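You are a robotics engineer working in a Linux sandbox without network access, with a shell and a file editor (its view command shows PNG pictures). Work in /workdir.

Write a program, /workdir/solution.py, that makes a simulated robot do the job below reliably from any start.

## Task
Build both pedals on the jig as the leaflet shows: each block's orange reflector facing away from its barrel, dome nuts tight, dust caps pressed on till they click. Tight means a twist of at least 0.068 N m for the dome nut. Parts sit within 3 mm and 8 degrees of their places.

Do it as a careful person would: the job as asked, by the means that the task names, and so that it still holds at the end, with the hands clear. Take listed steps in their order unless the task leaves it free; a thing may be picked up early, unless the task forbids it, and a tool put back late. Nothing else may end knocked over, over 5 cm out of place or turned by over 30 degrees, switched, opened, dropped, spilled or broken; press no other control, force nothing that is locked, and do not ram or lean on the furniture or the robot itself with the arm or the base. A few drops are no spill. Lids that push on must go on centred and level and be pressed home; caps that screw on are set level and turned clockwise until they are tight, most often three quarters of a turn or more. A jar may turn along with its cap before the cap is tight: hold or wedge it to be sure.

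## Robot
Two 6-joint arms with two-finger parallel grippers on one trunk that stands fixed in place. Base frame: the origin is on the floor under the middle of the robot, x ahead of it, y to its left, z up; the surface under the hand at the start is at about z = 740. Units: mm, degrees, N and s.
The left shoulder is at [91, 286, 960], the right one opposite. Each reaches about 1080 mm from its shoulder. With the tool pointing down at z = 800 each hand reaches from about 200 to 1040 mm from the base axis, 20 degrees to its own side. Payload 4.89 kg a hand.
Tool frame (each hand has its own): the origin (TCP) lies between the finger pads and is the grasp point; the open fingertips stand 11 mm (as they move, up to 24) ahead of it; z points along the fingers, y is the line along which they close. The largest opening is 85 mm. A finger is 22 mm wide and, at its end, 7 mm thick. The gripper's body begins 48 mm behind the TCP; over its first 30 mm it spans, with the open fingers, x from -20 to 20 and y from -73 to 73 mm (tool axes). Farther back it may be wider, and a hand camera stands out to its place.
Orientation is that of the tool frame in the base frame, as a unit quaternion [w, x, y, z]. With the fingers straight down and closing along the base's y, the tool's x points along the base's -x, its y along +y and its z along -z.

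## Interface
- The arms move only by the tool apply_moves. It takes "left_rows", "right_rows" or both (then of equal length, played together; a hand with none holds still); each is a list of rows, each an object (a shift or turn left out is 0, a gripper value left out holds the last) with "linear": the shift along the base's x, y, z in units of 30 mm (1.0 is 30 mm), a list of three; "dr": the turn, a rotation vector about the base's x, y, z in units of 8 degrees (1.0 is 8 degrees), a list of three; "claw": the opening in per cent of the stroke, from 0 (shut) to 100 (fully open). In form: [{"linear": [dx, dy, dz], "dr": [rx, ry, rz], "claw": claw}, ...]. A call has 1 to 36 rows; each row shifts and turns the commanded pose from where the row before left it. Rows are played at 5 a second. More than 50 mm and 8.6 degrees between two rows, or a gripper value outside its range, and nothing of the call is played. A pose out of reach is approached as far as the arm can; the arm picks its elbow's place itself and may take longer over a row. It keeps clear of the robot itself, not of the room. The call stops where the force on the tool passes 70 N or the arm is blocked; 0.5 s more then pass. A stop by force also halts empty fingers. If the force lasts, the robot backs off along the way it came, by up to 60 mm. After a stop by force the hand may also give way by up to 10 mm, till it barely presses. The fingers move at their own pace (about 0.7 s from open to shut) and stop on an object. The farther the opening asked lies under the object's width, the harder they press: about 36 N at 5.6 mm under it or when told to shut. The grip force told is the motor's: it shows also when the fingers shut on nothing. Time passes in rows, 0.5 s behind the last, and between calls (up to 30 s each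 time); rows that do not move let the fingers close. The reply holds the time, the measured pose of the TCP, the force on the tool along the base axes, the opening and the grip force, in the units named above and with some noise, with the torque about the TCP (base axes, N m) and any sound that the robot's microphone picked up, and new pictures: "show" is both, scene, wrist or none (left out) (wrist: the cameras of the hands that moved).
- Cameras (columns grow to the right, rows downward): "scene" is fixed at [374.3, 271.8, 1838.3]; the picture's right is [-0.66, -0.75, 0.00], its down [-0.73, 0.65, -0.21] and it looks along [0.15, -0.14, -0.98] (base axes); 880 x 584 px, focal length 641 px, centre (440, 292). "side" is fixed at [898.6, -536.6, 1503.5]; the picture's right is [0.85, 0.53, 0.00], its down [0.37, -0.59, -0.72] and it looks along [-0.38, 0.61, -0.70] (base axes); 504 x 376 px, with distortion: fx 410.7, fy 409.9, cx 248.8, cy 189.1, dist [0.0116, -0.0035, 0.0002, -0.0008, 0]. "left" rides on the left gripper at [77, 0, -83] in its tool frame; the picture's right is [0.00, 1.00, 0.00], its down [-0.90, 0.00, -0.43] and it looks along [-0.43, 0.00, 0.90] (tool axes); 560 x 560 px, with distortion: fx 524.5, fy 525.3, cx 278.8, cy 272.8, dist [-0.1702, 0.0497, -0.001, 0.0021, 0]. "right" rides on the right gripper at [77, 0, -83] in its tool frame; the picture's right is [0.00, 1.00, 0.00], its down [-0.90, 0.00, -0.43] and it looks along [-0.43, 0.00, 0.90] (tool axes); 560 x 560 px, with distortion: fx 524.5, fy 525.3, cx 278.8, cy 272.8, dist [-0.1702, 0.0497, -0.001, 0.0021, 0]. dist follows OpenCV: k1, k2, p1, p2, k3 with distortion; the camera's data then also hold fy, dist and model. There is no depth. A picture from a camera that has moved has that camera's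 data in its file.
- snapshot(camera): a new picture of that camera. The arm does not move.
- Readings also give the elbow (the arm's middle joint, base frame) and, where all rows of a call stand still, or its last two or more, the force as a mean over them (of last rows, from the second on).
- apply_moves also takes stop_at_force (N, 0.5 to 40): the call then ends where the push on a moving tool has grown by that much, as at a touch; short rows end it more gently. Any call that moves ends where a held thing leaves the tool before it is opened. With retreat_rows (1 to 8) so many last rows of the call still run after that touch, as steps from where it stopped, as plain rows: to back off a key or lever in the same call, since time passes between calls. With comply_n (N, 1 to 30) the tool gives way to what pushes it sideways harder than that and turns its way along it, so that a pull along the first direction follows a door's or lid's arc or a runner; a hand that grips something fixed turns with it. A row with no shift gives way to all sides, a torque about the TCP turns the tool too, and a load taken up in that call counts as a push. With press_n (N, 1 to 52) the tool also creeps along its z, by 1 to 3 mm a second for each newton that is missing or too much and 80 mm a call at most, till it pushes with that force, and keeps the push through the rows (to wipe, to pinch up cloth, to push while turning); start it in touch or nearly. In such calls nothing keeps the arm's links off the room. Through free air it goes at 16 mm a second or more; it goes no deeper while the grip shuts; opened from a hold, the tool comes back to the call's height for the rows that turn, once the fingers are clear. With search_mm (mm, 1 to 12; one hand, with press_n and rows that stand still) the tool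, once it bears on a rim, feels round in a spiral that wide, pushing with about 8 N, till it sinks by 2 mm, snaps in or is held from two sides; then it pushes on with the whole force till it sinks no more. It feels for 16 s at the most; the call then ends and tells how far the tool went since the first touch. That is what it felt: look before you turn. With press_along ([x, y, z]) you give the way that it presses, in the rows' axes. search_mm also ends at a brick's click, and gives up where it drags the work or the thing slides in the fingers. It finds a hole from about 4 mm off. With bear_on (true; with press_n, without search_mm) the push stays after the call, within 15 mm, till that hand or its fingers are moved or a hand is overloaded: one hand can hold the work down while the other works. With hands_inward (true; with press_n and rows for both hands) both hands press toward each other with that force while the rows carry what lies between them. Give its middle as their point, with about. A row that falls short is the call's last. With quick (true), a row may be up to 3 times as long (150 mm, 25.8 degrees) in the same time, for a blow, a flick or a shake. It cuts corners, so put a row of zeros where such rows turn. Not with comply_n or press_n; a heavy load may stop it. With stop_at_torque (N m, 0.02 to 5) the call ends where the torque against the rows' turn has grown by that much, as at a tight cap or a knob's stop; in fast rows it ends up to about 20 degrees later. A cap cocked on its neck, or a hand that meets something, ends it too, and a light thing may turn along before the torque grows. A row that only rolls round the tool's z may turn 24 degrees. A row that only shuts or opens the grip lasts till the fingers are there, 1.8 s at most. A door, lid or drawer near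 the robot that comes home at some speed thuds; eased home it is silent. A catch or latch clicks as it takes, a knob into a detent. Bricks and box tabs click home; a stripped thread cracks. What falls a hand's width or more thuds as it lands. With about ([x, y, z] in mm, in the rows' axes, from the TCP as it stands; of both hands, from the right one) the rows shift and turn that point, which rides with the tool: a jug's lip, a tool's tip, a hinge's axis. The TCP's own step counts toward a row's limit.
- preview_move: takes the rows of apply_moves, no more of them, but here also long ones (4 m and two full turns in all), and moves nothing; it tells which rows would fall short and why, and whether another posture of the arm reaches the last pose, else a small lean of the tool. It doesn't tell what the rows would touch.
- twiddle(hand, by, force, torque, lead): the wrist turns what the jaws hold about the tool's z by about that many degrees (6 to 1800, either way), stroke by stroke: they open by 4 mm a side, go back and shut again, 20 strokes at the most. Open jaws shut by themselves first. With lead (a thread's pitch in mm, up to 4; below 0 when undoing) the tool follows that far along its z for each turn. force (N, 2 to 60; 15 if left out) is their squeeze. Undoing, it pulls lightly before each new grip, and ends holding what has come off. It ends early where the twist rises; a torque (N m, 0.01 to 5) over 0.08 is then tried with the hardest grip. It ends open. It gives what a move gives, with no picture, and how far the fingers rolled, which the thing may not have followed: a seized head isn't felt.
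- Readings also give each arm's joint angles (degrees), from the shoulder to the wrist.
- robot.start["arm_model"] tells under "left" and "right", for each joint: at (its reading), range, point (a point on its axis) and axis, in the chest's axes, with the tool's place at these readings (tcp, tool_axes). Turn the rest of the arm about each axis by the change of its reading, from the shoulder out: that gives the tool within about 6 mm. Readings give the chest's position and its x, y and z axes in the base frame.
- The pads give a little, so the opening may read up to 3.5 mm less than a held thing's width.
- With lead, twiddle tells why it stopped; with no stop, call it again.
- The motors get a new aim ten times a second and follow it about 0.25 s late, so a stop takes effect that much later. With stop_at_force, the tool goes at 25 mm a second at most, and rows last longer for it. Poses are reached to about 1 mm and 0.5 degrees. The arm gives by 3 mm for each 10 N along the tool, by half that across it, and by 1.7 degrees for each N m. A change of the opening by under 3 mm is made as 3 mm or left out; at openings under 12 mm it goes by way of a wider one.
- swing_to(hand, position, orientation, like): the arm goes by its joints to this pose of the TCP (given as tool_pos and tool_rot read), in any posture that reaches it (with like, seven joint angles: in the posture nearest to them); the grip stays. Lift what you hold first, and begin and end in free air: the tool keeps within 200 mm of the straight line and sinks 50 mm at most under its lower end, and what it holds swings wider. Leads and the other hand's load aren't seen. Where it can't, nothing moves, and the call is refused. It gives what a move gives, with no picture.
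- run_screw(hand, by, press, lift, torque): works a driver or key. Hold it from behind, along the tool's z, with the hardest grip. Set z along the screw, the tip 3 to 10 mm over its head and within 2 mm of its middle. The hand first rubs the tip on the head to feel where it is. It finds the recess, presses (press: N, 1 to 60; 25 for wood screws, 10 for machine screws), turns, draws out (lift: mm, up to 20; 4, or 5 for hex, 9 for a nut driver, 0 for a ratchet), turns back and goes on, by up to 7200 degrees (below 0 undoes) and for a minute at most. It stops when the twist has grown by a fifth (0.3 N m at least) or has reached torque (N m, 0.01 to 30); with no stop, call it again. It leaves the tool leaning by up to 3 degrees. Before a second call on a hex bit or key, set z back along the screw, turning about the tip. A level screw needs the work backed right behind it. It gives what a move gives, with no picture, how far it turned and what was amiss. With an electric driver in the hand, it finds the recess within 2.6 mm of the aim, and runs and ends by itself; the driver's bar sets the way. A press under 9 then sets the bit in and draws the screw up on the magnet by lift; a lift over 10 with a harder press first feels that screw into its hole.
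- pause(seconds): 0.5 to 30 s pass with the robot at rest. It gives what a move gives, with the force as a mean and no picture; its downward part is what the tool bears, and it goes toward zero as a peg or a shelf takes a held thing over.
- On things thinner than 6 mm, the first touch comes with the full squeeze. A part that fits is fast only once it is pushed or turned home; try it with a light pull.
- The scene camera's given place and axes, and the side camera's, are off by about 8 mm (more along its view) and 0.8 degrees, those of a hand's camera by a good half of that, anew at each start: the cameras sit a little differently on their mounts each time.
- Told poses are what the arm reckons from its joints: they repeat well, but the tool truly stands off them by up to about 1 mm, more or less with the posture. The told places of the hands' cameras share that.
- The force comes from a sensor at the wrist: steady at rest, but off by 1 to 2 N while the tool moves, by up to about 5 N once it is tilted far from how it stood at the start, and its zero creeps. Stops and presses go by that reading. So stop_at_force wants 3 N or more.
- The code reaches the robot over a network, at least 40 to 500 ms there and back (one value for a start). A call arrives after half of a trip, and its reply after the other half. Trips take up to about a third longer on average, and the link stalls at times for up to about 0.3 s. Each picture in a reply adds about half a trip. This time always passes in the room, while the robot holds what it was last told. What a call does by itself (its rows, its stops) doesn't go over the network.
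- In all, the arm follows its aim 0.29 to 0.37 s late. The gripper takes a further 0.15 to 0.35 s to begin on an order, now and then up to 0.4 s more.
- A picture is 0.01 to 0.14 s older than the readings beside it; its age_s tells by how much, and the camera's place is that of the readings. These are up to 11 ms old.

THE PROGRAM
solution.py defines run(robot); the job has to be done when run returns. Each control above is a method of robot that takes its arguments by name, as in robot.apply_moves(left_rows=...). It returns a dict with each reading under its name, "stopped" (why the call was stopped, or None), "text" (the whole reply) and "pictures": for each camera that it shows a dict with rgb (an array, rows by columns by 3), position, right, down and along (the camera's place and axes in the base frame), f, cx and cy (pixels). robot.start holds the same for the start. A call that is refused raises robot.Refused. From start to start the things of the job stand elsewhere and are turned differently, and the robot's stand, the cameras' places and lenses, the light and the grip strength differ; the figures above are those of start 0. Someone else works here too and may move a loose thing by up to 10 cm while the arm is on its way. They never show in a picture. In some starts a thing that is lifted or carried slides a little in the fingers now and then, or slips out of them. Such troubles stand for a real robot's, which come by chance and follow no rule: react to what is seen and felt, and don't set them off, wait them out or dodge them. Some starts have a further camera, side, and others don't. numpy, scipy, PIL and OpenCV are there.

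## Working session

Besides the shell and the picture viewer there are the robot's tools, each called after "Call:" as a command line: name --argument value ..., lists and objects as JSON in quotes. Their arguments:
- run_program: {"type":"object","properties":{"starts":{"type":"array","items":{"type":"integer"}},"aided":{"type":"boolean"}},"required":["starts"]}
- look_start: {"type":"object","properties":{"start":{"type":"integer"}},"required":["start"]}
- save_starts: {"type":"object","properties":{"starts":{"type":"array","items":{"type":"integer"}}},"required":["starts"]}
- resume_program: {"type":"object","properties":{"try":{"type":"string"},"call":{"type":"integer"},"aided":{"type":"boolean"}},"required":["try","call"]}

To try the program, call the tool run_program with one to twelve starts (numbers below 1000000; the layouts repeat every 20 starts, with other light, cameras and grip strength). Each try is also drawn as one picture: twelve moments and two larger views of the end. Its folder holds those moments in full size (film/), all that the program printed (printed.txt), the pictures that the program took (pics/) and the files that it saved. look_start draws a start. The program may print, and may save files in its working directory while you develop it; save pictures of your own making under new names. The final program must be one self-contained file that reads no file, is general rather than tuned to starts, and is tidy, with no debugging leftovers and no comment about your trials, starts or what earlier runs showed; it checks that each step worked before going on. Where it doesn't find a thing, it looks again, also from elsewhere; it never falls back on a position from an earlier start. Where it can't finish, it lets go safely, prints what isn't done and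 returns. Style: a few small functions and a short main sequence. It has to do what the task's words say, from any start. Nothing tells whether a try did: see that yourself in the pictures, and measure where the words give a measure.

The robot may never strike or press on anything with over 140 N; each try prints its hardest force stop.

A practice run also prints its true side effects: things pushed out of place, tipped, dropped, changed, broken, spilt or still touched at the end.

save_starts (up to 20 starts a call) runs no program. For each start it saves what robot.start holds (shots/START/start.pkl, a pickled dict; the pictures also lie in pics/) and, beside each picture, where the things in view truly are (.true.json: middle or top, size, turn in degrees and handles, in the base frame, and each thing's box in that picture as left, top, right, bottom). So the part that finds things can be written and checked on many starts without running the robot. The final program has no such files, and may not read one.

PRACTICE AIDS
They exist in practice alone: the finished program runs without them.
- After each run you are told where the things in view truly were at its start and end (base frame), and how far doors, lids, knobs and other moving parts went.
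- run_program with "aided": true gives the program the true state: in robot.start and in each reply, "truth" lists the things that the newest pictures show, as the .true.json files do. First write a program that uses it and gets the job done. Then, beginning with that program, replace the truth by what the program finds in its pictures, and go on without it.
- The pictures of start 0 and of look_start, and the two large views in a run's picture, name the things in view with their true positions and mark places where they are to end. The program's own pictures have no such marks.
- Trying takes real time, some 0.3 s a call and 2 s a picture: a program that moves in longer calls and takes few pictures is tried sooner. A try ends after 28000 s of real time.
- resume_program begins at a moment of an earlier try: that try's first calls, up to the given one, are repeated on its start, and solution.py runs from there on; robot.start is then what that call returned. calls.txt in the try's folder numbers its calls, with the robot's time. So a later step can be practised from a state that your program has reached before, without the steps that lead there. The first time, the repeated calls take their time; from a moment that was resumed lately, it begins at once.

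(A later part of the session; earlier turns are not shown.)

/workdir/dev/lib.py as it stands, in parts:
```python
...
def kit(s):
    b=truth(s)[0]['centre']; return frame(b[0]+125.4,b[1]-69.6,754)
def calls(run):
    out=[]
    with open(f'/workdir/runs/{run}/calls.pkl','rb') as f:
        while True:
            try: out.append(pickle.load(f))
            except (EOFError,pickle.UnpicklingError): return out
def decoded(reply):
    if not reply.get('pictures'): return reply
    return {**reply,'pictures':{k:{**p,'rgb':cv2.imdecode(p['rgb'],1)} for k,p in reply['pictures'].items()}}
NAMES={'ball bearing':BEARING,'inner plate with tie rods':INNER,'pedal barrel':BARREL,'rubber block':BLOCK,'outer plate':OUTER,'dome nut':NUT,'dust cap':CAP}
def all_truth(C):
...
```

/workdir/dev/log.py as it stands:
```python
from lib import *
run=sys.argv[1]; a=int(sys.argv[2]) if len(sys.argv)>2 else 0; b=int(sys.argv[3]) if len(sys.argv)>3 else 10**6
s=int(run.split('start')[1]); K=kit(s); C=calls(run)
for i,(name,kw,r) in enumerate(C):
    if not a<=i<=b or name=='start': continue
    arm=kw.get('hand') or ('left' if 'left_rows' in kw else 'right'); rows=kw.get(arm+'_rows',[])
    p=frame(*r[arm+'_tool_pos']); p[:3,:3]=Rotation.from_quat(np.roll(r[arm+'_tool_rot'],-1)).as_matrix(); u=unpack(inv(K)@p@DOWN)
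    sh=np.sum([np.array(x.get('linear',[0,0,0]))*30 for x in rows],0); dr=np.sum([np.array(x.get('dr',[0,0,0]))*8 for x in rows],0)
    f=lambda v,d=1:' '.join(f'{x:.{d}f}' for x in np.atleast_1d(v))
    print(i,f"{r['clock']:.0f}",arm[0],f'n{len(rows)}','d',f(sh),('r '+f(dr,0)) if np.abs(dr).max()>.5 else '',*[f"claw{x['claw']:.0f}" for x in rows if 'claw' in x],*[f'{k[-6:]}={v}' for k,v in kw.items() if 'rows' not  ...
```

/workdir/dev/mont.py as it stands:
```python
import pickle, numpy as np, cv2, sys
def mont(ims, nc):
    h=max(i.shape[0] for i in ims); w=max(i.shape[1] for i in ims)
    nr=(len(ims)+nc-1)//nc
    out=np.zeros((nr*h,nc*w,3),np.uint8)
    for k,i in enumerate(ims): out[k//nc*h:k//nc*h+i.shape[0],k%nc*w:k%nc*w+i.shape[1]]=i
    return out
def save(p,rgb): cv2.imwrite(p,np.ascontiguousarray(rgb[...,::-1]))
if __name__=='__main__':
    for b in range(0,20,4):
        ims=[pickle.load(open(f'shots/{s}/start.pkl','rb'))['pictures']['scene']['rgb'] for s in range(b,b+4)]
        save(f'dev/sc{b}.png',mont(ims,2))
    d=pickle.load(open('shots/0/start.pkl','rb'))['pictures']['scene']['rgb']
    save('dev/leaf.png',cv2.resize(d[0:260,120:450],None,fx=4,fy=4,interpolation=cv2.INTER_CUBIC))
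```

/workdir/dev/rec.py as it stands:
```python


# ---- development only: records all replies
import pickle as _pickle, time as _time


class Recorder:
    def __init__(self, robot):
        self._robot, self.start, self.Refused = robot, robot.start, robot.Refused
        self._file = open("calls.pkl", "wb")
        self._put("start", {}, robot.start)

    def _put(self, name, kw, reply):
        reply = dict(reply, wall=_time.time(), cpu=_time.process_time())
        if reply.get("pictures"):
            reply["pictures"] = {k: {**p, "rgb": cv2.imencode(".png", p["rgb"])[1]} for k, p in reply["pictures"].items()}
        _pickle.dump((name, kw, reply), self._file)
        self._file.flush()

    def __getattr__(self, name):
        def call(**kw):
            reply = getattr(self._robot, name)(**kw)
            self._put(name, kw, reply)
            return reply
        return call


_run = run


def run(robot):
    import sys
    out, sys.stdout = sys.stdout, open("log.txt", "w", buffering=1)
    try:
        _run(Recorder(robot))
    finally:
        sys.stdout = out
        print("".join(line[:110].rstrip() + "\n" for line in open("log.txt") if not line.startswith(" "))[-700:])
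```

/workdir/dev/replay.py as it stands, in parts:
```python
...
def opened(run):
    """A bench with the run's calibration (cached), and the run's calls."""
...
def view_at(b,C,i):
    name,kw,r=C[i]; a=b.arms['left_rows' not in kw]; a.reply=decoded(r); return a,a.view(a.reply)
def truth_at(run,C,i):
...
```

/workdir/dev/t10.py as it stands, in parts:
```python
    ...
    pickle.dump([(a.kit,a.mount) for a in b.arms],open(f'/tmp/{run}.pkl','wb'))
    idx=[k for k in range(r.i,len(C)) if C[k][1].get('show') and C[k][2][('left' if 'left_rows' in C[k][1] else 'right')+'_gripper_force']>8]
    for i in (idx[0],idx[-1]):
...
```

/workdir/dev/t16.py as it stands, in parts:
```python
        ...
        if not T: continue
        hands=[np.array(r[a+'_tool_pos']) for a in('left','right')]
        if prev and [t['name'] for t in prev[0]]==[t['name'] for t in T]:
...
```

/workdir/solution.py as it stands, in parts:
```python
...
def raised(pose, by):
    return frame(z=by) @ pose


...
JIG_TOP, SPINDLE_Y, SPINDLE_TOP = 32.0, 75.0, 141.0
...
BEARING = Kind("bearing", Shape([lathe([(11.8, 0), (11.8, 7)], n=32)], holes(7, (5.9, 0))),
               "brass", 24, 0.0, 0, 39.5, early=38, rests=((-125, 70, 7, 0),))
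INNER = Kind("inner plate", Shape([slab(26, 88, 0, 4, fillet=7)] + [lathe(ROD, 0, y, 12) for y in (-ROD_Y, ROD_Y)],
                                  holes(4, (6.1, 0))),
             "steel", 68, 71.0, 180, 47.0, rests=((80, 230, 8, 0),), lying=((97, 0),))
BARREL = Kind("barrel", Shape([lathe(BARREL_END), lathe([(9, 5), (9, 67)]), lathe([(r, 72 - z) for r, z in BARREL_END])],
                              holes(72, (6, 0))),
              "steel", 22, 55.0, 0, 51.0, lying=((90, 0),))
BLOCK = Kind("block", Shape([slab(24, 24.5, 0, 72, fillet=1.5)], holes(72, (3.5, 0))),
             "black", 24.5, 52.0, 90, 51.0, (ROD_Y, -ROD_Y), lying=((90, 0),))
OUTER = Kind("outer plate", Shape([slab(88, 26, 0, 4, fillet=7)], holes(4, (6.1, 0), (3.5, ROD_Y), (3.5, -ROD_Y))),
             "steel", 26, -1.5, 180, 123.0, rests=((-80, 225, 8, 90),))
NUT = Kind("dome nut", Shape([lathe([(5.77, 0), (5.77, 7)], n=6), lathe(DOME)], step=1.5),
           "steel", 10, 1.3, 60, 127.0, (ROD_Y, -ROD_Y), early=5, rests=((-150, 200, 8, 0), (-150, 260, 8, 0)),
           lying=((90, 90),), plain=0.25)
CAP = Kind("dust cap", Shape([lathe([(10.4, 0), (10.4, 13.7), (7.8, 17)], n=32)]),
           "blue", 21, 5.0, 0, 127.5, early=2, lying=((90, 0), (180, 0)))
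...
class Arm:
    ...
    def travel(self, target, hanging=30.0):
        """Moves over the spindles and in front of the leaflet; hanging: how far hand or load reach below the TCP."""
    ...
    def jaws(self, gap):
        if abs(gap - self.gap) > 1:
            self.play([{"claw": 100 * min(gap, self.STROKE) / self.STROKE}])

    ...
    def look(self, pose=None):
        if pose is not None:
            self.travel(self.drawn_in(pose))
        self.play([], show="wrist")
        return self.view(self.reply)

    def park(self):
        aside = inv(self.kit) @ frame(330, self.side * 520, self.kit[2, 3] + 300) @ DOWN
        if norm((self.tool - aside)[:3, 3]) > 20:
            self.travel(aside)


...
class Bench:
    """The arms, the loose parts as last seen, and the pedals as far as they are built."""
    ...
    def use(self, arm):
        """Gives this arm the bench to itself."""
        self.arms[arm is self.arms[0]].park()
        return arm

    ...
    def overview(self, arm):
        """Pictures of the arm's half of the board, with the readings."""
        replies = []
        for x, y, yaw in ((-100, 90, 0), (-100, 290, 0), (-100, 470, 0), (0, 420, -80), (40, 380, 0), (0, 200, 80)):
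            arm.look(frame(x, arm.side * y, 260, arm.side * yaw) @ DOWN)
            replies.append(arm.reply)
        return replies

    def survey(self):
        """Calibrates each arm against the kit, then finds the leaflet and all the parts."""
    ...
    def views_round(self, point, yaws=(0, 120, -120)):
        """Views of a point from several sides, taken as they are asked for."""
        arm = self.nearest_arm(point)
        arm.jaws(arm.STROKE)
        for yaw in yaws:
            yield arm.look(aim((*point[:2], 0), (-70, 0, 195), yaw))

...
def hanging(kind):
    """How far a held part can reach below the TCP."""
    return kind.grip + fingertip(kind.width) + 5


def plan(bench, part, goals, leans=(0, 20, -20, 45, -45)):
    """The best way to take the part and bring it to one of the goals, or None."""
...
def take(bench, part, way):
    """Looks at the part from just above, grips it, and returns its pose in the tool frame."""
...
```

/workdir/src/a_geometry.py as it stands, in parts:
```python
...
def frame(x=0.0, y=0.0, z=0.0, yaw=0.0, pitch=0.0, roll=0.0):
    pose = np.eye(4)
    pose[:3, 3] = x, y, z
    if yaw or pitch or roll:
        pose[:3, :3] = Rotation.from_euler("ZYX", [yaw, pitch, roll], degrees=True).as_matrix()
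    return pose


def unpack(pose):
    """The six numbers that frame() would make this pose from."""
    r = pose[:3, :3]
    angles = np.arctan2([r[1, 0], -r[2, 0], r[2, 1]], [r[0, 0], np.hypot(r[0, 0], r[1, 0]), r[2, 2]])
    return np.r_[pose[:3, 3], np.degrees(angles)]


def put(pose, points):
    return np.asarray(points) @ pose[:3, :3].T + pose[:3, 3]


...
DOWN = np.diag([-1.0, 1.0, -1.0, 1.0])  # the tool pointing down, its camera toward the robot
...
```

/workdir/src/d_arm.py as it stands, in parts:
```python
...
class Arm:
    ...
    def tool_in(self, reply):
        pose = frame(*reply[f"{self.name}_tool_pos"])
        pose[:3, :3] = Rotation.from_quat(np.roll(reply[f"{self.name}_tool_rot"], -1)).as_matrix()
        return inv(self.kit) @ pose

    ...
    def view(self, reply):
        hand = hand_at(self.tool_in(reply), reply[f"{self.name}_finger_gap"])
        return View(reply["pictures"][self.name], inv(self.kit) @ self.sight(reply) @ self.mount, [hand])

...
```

```bash
cd /workdir/dev && python log.py 011_start33 250 262 | cut -c1-170; python - <<'E'
from lib import *
for run,a,b in (('011_start33',253,260),('011_start25',210,215)):
    C=calls(run); K=kit(int(run[9:]))
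    for i in range(a,b):
        r=C[i][2]
        print(i,[(t['name'][:5],*put(inv(K),t['centre']).round().astype(int).tolist(),t['yaw'],t['tilt']) for t in r['truth'] if abs(put(inv(K),t['centre'])-[0,-75 if '33' in run else 75,90]).max()<70 and t['name'] in NAMES and t['name'][:4]!='ball'])
E
ls ../runs/011_start33/film; head -c 1500 ../runs/011_start33/printed.txt
```

```text
250 548 l n1 d 0.0 0.0 0.0  claw0 | @ -31.9 405.5 76.5 -11.1 -0.4 -0.2 F -0.4 -0.1 1.2 Tz 0.05 g 23.9 31.7  
251 549 l n1 d 0.0 0.0 0.0  show=wrist | @ -31.9 405.5 76.5 -11.1 -0.4 -0.2 F -0.1 -0.1 1.4 Tz 0.06 g 23.9 32.0  
252 551 l n5 d 0.0 0.0 20.0  _force=10 | @ -32.4 405.3 95.9 -11.1 -0.3 -0.2 F 0.1 -0.6 -0.1 Tz -0.01 g 23.9 32.0  
253 556 l n17 d 32.2 -512.3 145.6 r 0 0 -78 | @ 0.9 -107.0 241.3 -89.4 0.0 -0.2 F 0.3 -0.2 0.3 Tz 0.03 g 23.9 32.0  
254 557 l n1 d 0.0 0.0 0.0  show=wrist | @ 1.0 -106.8 241.4 -89.2 0.0 -0.2 F 0.1 -0.2 0.2 Tz 0.03 g 23.9 32.0  
255 558 l n2 d -0.4 0.0 -25.9  | @ 0.1 -106.3 215.6 -88.7 -0.2 0.2 F -0.1 -0.4 0.4 Tz 0.02 g 23.9 31.6  
256 561 l n9 d 0.0 0.0 -13.1  _force=8 | @ -0.2 -106.2 202.5 -88.7 -0.2 0.2 F -0.2 -0.4 0.5 Tz 0.03 g 23.9 31.7  
257 565 l n14 d 0.0 0.0 -69.5  _force=8 | @ 0.1 -106.4 132.3 -88.7 -0.2 0.2 F -0.1 -0.3 0.6 Tz 0.03 g 23.9 31.6  
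258 567 l n8 d 0.0 0.0 -7.3  _force=5.0 | @ 0.4 -106.7 127.2 -88.7 -0.2 0.1 F -0.5 -1.0 4.8 Tz 0.05 g 23.9 31.8  
259 569 l n1 d 0.0 0.0 0.0  claw38 | @ 0.5 -106.7 127.4 -88.7 -0.2 0.2 F -0.1 -0.8 1.0 Tz 0.04 g 33.1 0.0  
260 571 l n3 d 0.0 0.0 58.0  | @ 0.3 -106.4 182.3 -88.7 -0.2 0.2 F 0.1 -0.5 0.6 Tz 0.0 g 33.1 0.1  
261 572 l n1 d 0.0 0.0 0.0  claw100 | @ 0.4 -106.4 182.4 -88.7 -0.2 0.2 F -0.1 -0.6 0.2 Tz 0.0 g 85.1 0.2  
262 574 l n3 d -1.1 55.9 33.4  | @ -1.2 -51.0 216.4 -88.8 -0.1 -0.1 F 0.3 -0.6 0.7 Tz 0.03 g 85.1 0.1  
253 [('inner', 0, -74, 91, -89.0, 0), ('pedal', 0, -74, 87, -114.0, 0), ('rubbe', 0, -44, 87, 89.0, 0)]
254 [('inner', 0, -74, 91, -89.0, 0), ('pedal', 0, -74, 87, -114.0, 0), ('rubbe', 0, -44, 87, 89.0, 0)]
255 [('inner', 0, -74, 91, -89.0, 0), ('pedal', 0, -74, 87, -114.0, 0), ('rubbe', 0, -44, 87, 89.0, 0)]
256 [('inner', 0, -74, 91, -89.0, 0), ('pedal', 0, -74, 87, -114.0, 0), ('rubbe', 0, -44, 87, 89.0, 0)]
257 [('rubbe', 1, -105, 92, -89.0, 0), ('inner', 0, -75, 91, -88.0, 0), ('pedal', 0, -74, 87, -117.0, 0), ('rubbe', -2, -43, 87, 129.0, 0)]
258 [('rubbe', 1, -106, 87, -89.0, 0), ('inner', -1, -75, 91, -88.0, 1), ('pedal', -1, -75, 87, -117.0, 1), ('rubbe', -2, -44, 87, 129.0, 1)]
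259 [('rubbe', 1, -105, 87, -89.0, 0), ('inner', 0, -75, 91, -88.0, 0), ('pedal', 0, -74, 87, -117.0, 0), ('rubbe', -2, -43, 87, 129.0, 0)]
210 [('inner', 0, 75, 91, -88.0, 0), ('pedal', 0, 75, 87, -179.0, 0), ('rubbe', 0, 106, 87, 90.0, 0)]
211 [('inner', 0, 75, 91, -88.0, 0), ('pedal', 0, 75, 87, -179.0, 0), ('rubbe', 0, 107, 87, 90.0, 0)]
212 [('inner', 0, 76, 91, -88.0, 1), ('pedal', 0, 76, 87, -179.0, 0), ('rubbe', -1, 107, 87, 91.0, 1), ('rubbe', 1, 45, 92, -88.0, 1)]
213 [('inner', -1, 76, 91, -86.0, 0), ('pedal', 0, 75, 87, 177.0, 0), ('rubbe', -3, 107, 89, 141.0, 1), ('rubbe', 1, 45, 87, -88.0, 1)]
214 [('inner', -1, 75, 91, -86.0, 0), ('pedal', 0, 75, 87, 177.0, 0), ('rubbe', -3, 107, 89, 141.0, 1), ('rubbe', 2, 45, 87, -87.0, 0)]
00_0s.png
01_29s.png
02_56s.png
03_97s.png
04_131s.png
05_166s.png
06_210s.png
07_261s.png
08_326s.png
09_431s.png
10_533s.png
11_655s.png
```

```bash
cd /workdir/dev && cat > tr.py <<'E'
"""Calls of a run, with the true pose of the parts of one kind whenever it changes: tr.py RUN from to name"""
from lib import *
run,a,b,key=sys.argv[1],int(sys.argv[2]),int(sys.argv[3]),sys.argv[4]
K=kit(int(run.split('start')[1])); C=calls(run); last=set()
f=lambda v,d=1:' '.join(f'{x:.{d}f}' for x in np.atleast_1d(v))
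for i in range(a,min(b+1,len(C))):
    name,kw,r=C[i]; arm=kw.get('hand') or ('left' if 'left_rows' in kw else 'right'); rows=kw.get(arm+'_rows',[])
    p=frame(*r[arm+'_tool_pos']); p[:3,:3]=Rotation.from_quat(np.roll(r[arm+'_tool_rot'],-1)).as_matrix(); u=unpack(inv(K)@p@DOWN)
    now={f"{t['name'][:5]}({f(put(inv(K),t['centre']),0)} y{t['yaw']:.0f} t{t['tilt']})" for t in r.get('truth') or [] if any(k in t['name'] for k in key.split(','))}
    print(i,f"{r['clock']:.0f}",arm[0],f'n{len(rows)}','pic' if 'show' in kw else '','@',f(u[:3]),f(u[3:5],0),'F',f(r[arm+'_wrist_force'],0),'g',r[arm+'_finger_gap'],(r['stopped'] or '').partition('): ')[2][:14],*(now-last)); last=now
E
python tr.py 011_start39 148 172 barrel; echo; python tr.py 011_start39 183 205 block
```

```text
148 300 l n1  @ 0.1 75.6 131.4 -45 -0 F 1 1 1 g 30.4  pedal(-0 75 87 y21 t0) pedal(-51 -386 36 y89 t0)
149 301 l n3  @ -0.1 75.6 186.3 -45 -0 F 1 0 1 g 30.0 
150 303 l n1  @ -0.1 75.6 186.2 -45 -0 F 1 0 1 g 85.2 
151 304 l n2  @ -17.4 93.4 216.0 -45 0 F 1 0 1 g 85.2 
152 305 l n1 pic @ -17.3 93.0 216.1 -45 0 F -0 -0 1 g 85.2 
153 309 l n12  @ -452.3 325.7 301.2 0 -0 F 1 0 1 g 85.2 
154 312 r n14  @ -58.4 -386.0 135.6 -0 -20 F 1 1 -0 g 85.2 
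155 313 r n1 pic @ -58.0 -386.2 135.1 -0 -20 F 1 1 -0 g 85.2 
156 315 r n1  @ -58.0 -386.2 135.2 -0 -20 F 1 1 -0 g 36.4 
157 316 r n1  @ -59.2 -385.8 135.2 -0 -21 F 0 1 -0 g 36.4 
158 319 r n12  @ -59.2 -385.6 77.7 1 -21 F 1 0 -0 g 36.4 
159 320 r n1  @ -59.1 -385.6 77.7 1 -21 F 1 1 -0 g 21.6 
160 321 r n1 pic @ -59.1 -385.6 77.7 1 -21 F 1 1 -0 g 21.6 
161 323 r n5  @ -59.2 -386.5 98.1 1 -21 F 0 1 0 g 0.0 the held thing pedal(-51 -385 36 y87 t0)
162 324 r n1  @ -59.3 -386.5 98.0 1 -21 F 1 1 -0 g 36.0  pedal(-52 -385 36 y86 t1)
163 326 r n1  @ -59.3 -386.5 98.1 1 -21 F 1 1 -0 g 85.2  pedal(-51 -385 36 y86 t0)
164 328 r n7  @ -121.7 -386.8 195.0 -0 -0 F 1 -0 -0 g 85.2 
165 329 r n1 pic @ -121.8 -386.8 194.9 -0 -0 F 1 -0 -0 g 85.2 
166 333 r n18  @ -16.6 -446.8 195.1 120 -0 F 0 -0 -0 g 85.2 
167 334 r n1 pic @ -16.7 -446.8 195.2 120 -0 F -0 -0 0 g 85.2 
168 342 r n34  @ -16.5 -325.8 194.9 -120 0 F 1 -0 0 g 85.2 
169 343 r n1 pic @ -16.5 -325.8 195.0 -120 0 F 1 -0 0 g 85.2 
170 348 r n19  @ -57.8 -386.6 135.1 -1 -20 F 1 1 -0 g 85.2 
171 349 r n1 pic @ -57.9 -386.8 134.9 -1 -20 F 0 1 -0 g 85.2 
172 351 r n1  @ -57.9 -386.7 135.0 -1 -20 F 1 1 -0 g 36.0 

183 375 r n9  @ -0.8 -82.6 128.6 89 -20 F 1 0 0 g 21.6 the force on t rubbe(-5 -437 22 y-88 t0) rubbe(-0 200 36 y180 t0) rubbe(-12 400 36 y-46 t0) rubbe(65 -137 36 y177 t0)
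184 376 r n1  @ -0.8 -82.6 128.6 89 -20 F 0 0 -0 g 30.4 
185 378 r n3  @ -0.7 -82.5 184.0 89 -20 F 0 0 -1 g 30.4 
186 379 r n1  @ -0.7 -82.7 183.6 90 -20 F 1 -0 -0 g 85.2 
187 381 r n4  @ -8.8 -106.1 215.4 90 -1 F 1 -1 0 g 85.2 
188 382 r n1 pic @ -8.8 -106.3 215.0 90 -0 F 1 -0 0 g 85.2 
189 386 r n17  @ -451.3 -714.1 299.8 -0 -0 F 1 -0 -0 g 85.2 
190 389 l n11  @ -50.3 248.8 196.4 -44 0 F 0 1 1 g 85.2 
191 390 l n1 pic @ -50.4 248.9 196.3 -44 0 F 0 1 1 g 85.2 
192 393 l n9  @ -0.5 201.1 137.1 0 -0 F 1 -1 2 g 85.2 
193 394 l n1 pic @ -0.5 201.2 136.7 0 -0 F 0 -0 2 g 85.2 
194 395 l n1  @ -0.5 201.2 136.7 0 -0 F 0 -0 2 g 38.8 
195 396 l n1  @ -0.6 200.0 136.7 -0 -0 F -0 -0 1 g 38.8 
196 399 l n12  @ -0.9 201.8 77.2 -1 -1 F -0 -0 2 g 38.8 
197 401 l n1  @ -0.9 201.9 77.0 -1 -1 F -1 -0 2 g 24.0  rubbe(-0 201 36 y-180 t1)
198 402 l n1 pic @ -0.9 201.9 77.0 -1 -1 F -0 -1 2 g 24.0 
199 404 l n5  @ -0.8 202.0 96.7 -0 -1 F 0 0 -1 g 24.0  rubbe(-0 201 56 y-180 t1)
200 408 l n17  @ 0.6 106.6 241.7 -90 -0 F -0 0 1 g 24.0  rubbe(-0 107 198 y90 t1)
201 409 l n1 pic @ 0.6 106.7 241.6 -90 -0 F -0 0 1 g 24.0 
202 410 l n3  @ 0.4 103.9 211.4 -90 0 F -0 1 0 g 24.0  rubbe(-0 104 168 y90 t1)
203 412 l n9  @ -0.1 104.2 198.6 -90 0 F -0 0 1 g 24.0  rubbe(-0 104 155 y90 t1)
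204 416 l n14  @ 0.2 104.2 130.8 -90 0 F -1 2 4 g 24.0  rubbe(-0 104 88 y90 t1)
205 418 l n10  @ 0.3 104.4 130.7 -90 0 F 0 2 1 g 24.0 the force on t rubbe(-0 104 87 y90 t1)
```

```bash
cd /workdir/dev && cat > t17.py <<'E'
"""True slides of held parts."""
from lib import *
def tool(r,arm):
    p=frame(*r[arm+'_tool_pos']); p[:3,:3]=Rotation.from_quat(np.roll(r[arm+'_tool_rot'],-1)).as_matrix(); return p
for run in sys.argv[1:]:
    C=calls(run); hold={}; n=0
    for i,(name,kw,r) in enumerate(C):
        if not r.get('truth') or name=='start': continue
        arm='left' if 'left_rows' in kw else 'right'
        if r[arm+'_gripper_force']>8 and r[arm+'_finger_gap']>3:
            T=tool(r,arm); t=min([t for t in r['truth'] if t['name'] in NAMES],key=lambda t:norm(np.subtract(t['centre'],T[:3,3]))+(0 if arm not in hold or t['name']==hold[arm][0] else 1e3))
            p=put(inv(T),t['centre'])
            if arm in hold and norm(p)<70:
                _,p0,tilt0,z0=hold[arm]
                if (norm(p-p0)>1.9 or 3<abs(t['tilt']-tilt0)<30) and not (t['name']=='dome nut' and T[2,3]<920 and z0>900 or z0<920 and abs(z0-T[2,3])<3): print(run,i,t['name'],(p-p0).round(1),'tilt',tilt0,t['tilt'],'rows',len(kw[arm+'_rows']),'F',np.round(r[arm+'_wrist_force']),'g',r[arm+'_finger_gap'],r[arm+'_gripper_force'])
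            n+=arm not in hold
            hold[arm]=t['name'],p,t['tilt'],T[2,3]
        elif arm in hold:
            if 'left the tool' in (r['stopped'] or ''): print(run,i,'OUT',hold[arm][0],'grip no',n,r['stopped'][11:17],'of',len(kw[arm+'_rows']))
            del hold[arm]
E
python t17.py $(cd ../runs; ls -d 011* 010* 009*) | cut -c1-150 | head -70
```

```text
010_start1 235 rubber block [ 0.2 -2.   0.3] tilt 0 1 rows 26 F [ 1. -1. -1.] g 24.0 38.8
010_start1 642 rubber block [-0.3  0.2 -5.4] tilt 180 179 rows 4 F [ 1. -1. -1.] g 10.0 39.1
010_start12 430 OUT dome nut grip no 23 row 8  of 12
010_start12 449 OUT rubber block grip no 24 row 4  of 10
010_start4 188 rubber block [ 2.1 -0.2  1. ] tilt 0 1 rows 28 F [ 0. -0. -0.] g 23.9 30.7
010_start4 647 rubber block [-0.2  0.3 -6. ] tilt 0 1 rows 4 F [ 0.  0. -1.] g 9.9 30.7
011_start22 208 OUT rubber block grip no 8 row 12 of 12
011_start23 144 OUT pedal barrel grip no 5 row 4  of 13
011_start23 160 pedal barrel [-1.4  0.  13.9] tilt 1 0 rows 5 F [-0.  2. -1.] g 21.2 43.6
011_start23 161 OUT pedal barrel grip no 6 row 8  of 12
011_start23 279 rubber block [ 0.7 -0.2  4.1] tilt 0 0 rows 19 F [ 0. -1.  1.] g 24.1 44.0
011_start25 291 OUT outer plate grip no 12 row 5  of 5
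011_start27 87 OUT ball bearing grip no 2 row 8  of 9
011_start31 208 rubber block [ 1.8  1.  -0.9] tilt 0 0 rows 17 F [ 1. -0. -1.] g 24.0 35.9
011_start31 231 rubber block [ 2.3 -0.7 -0.4] tilt 0 0 rows 25 F [-0. -0. -2.] g 24.0 36.0
011_start37 103 OUT inner plate with tie rods grip no 3 row 5  of 5
011_start39 161 OUT pedal barrel grip no 6 row 5  of 5
011_start39 200 rubber block [-0.   0.4  3. ] tilt 1 1 rows 17 F [-0.  0.  1.] g 24.0 39.1
```

```bash
cd /workdir/dev && python tr.py 011_start28 192 204 block | cut -c1-200; python tr.py 011_start23 143 161 barrel | cut -c1-150; python - <<'E'
from replay import *
b,C=opened('011_start28')
ims=[]
for i in range(192,210):
    if C[i][2].get('pictures') and len(ims)<4: ims.append(cv2.resize(decoded(C[i][2])['pictures']['left' if 'left_rows' in C[i][1] else 'right']['rgb'],(420,420)))
C=calls('011_start23'); ims.append(cv2.resize(decoded(C[0][2])['pictures']['scene']['rgb'],(840,557))[70:490])
cv2.imwrite('a.png',np.vstack([np.hstack(ims[:3]),np.hstack(ims[3:])])[...,::-1])
E
```

```text
192 382 l n1  @ -0.1 106.1 127.9 -90 -0 F 0 0 1 g 33.2  rubbe(-3 395 36 y22 t0) rubbe(16 -435 22 y-141 t0) rubbe(-0 107 87 y90 t0) rubbe(83 -4 36 y-21 t0)
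193 383 l n3  @ -0.2 106.4 183.9 -90 -0 F 0 0 0 g 33.2 
194 385 l n1  @ -0.3 106.4 183.6 -90 0 F 0 0 0 g 85.3 
195 386 l n2  @ -0.3 100.1 215.3 -90 0 F 0 0 -0 g 85.3 
196 387 l n1 pic @ -0.6 100.1 216.1 -90 0 F -0 0 0 g 85.3 
197 391 l n16  @ 20.5 -38.1 195.6 28 -1 F 0 0 1 g 85.3 
198 392 l n1 pic @ 20.3 -38.2 195.4 28 -0 F -0 1 0 g 85.3 
199 398 l n25  @ 97.7 45.8 196.3 -152 0 F -0 0 0 g 85.3 
200 398 l n1 pic @ 97.7 45.8 196.2 -152 0 F -0 0 0 g 85.3 
201 406 l n36  @ 55.8 -31.3 196.5 111 0 F 0 0 0 g 85.3 
202 408 l n2  @ 54.4 -33.8 195.5 118 0 F -0 0 0 g 85.3 
203 408 l n1 pic @ 54.4 -33.8 195.7 118 0 F -0 0 0 g 85.3 
204 414 l n25  @ 49.3 57.6 196.2 -62 -0 F -0 0 0 g 85.3 
143 334 l n5  @ -80.5 370.4 98.9 16 1 F 0 1 -1 g 21.2  pedal(-24 -402 36 y161 t0) pedal(-80 371 56 y-110 t0)
144 336 l n13  @ -81.2 370.1 236.1 16 0 F 0 1 -1 g 0.0 the held thing pedal(-79 372 36 y-109 t2)
145 338 l n1  @ -80.9 370.3 235.6 16 1 F 0 1 -0 g 29.9  pedal(-80 373 36 y-109 t0)
146 340 l n1  @ -80.9 370.3 235.6 16 1 F 0 1 -0 g 85.3 
147 341 l n3  @ -151.5 369.7 196.2 0 -0 F 1 1 -0 g 85.3 
148 342 l n1 pic @ -151.3 369.7 196.2 0 -0 F 0 1 -0 g 85.3 
149 347 l n18  @ -46.9 309.9 195.7 120 0 F 0 2 0 g 85.3 
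150 348 l n1 pic @ -46.9 310.0 195.8 120 0 F 0 2 0 g 85.3 
151 356 l n34  @ -46.6 431.4 195.3 -120 -0 F 0 1 -1 g 85.3 
152 357 l n1 pic @ -46.6 431.4 195.3 -120 -0 F 0 1 -1 g 85.3 
153 364 l n21  @ -81.0 372.2 135.6 15 0 F 0 1 -1 g 85.3 
154 365 l n1 pic @ -80.9 372.5 135.2 15 0 F 0 2 -1 g 85.3 
155 367 l n1  @ -80.9 372.5 135.2 15 0 F 0 1 -1 g 36.4 
156 368 l n1  @ -79.9 372.7 135.1 16 0 F -0 1 0 g 36.4 
157 371 l n12  @ -80.7 373.1 80.3 16 -0 F 0 1 -1 g 36.4 
158 373 l n1  @ -80.7 373.1 80.3 16 -0 F -0 1 -0 g 21.2  pedal(-80 374 36 y-109 t1)
159 374 l n1 pic @ -80.7 373.1 80.3 16 -0 F 0 1 -1 g 21.2 
160 376 l n5  @ -80.1 372.8 100.2 16 -0 F -0 2 -1 g 21.2  pedal(-78 374 42 y-107 t0)
161 379 l n12  @ -43.9 232.6 250.7 -13 0 F -0 2 -0 g 0.0 the held thing pedal(-14 283 11 y-179 t90)
```

View /workdir/dev/a.png

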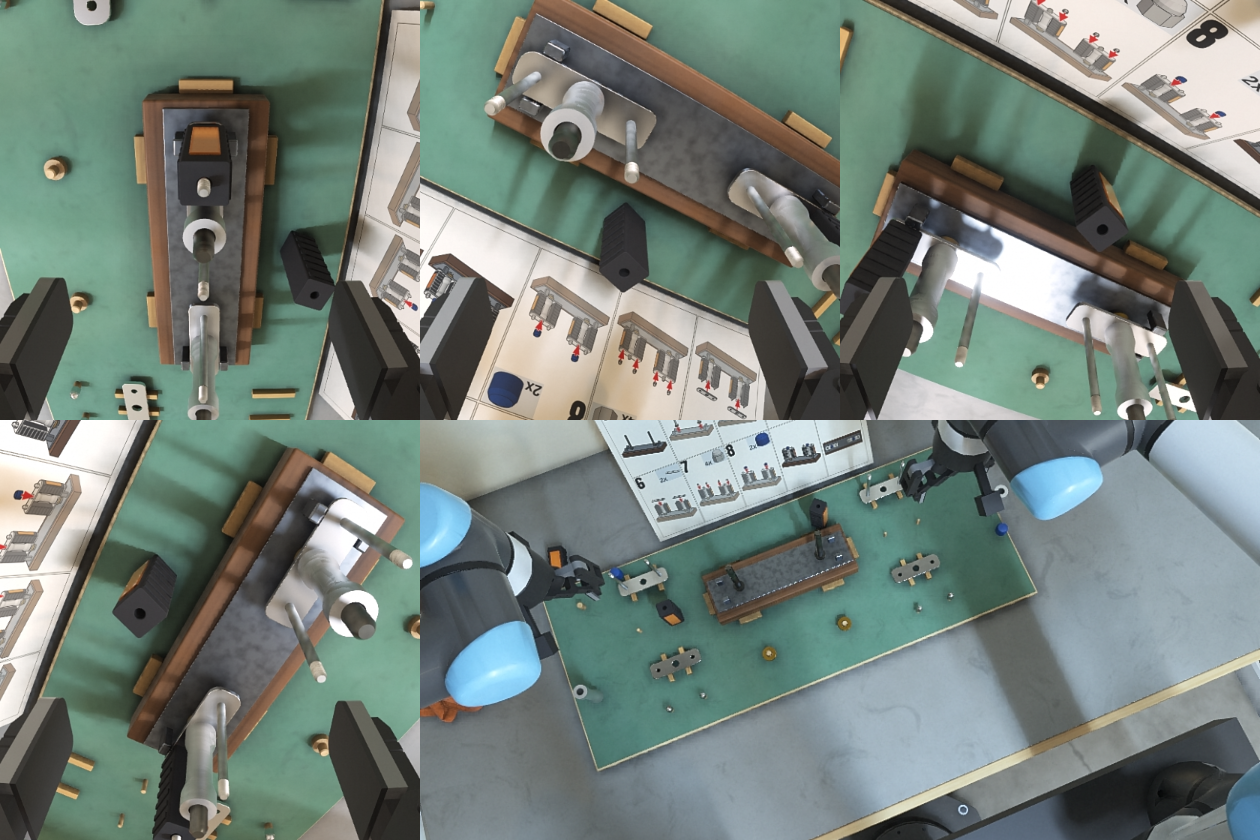

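```bash
cd /workdir && cat > dev/drop.py <<'E'


# ---- development only: drops parts on purpose, to collect pictures of how they land
TRUE_NAMES = {BEARING: "ball bearing", INNER: "inner plate with tie rods", BARREL: "pedal barrel", BLOCK: "rubber block",
              OUTER: "outer plate", NUT: "dome nut", CAP: "dust cap"}


def wide_views(bench):
    for arm in bench.arms:
        bench.use(arm).jaws(85)
        bench.overview(arm)
        for x, y in ((-260, 380), (-260, 120)):
            arm.look(frame(x, arm.side * y, 260) @ DOWN)
    for arm in bench.arms:
        arm.park()
    bench.arms[0].robot.snapshot(camera="scene")


def run(robot):
    rng = np.random.default_rng(int(robot.start["left_tool_pos"][0] * 10))
    bench = Bench(robot)
    for arm in bench.arms:
        arm.park()
    robot.snapshot(camera="scene")
    bench.survey()
    dropped = []
    for kind in (BLOCK, BARREL, INNER, OUTER, BEARING, CAP, NUT, NUT, CAP, NUT):
        try:
            parts = [p for p in bench.loose if p.kind is kind]
            part = parts[rng.integers(len(parts))]
            pedal = bench.pedals[int(part.centre[1] < 0)]
            place = pedal.place(kind, rng.choice(kind.offsets))
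            turns = np.arange(0, 360, 180 if kind.period == 180 else 90)
            way = plan(bench, part, [raised(place @ frame(yaw=t), kind.early) for t in turns], (0,) if kind is NUT else (0, 20, -20))
            if not way:
                print("no way", kind.name)
                continue
            arm = way.arm
            held = take(bench, part, way)
            target = raised(way.goal @ way.grip, SPINDLE_TOP - kind.seat - kind.early + 30)
            rows, play = [], arm.play
            arm.play = lambda r, **k: rows.extend(r)
            arm.travel(target, hanging(kind))
            arm.play = play
            at = int(rng.integers(1, len(rows) - 1))
            rows[max(at - 1, 0)]["claw"] = 100 * (kind.width + 12) / 85
            arm.play(rows[:at + 2])
            robot.pause(seconds=2)
            arm.jaws(85)
            views = bench.views_round(arm.tool[:3, 3], (0, 120))
            seen = []
            for view in views:
                seen += arm.reply["truth"] if view is None else [t for a in bench.arms for t in a.reply.get("truth", [])]
            seen = robot.snapshot(camera="scene")["truth"] + seen
            known = [p.centre for p in bench.loose if p.kind is kind] + [c for k, c in dropped if k is kind]
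            new = [t for t in seen if t["name"] == TRUE_NAMES[kind] and all(norm(put(inv(arm.kit), t["centre"]) - c) > 8 for c in known)]
            if new:
                centre = put(inv(arm.kit), new[0]["centre"])
                dropped.append((kind, centre))
                print(" DROP", kind.name, at, len(rows), centre.round(), new[0]["yaw"], new[0]["tilt"], robot.pause(seconds=0.5)["clock"])
                if centre[2] > -40:
                    list(bench.views_round(centre))
            else:
                print(" DROP", kind.name, at, len(rows), "unseen")
        except (Trouble, ValueError) as trouble:
            print(" TROUBLE", trouble)
            for arm in bench.arms:
                arm.jaws(85)
    wide_views(bench)
E
cat src/*.py dev/drop.py dev/rec.py > solution.py && python -c "import solution"
```

```text
(no output)
```

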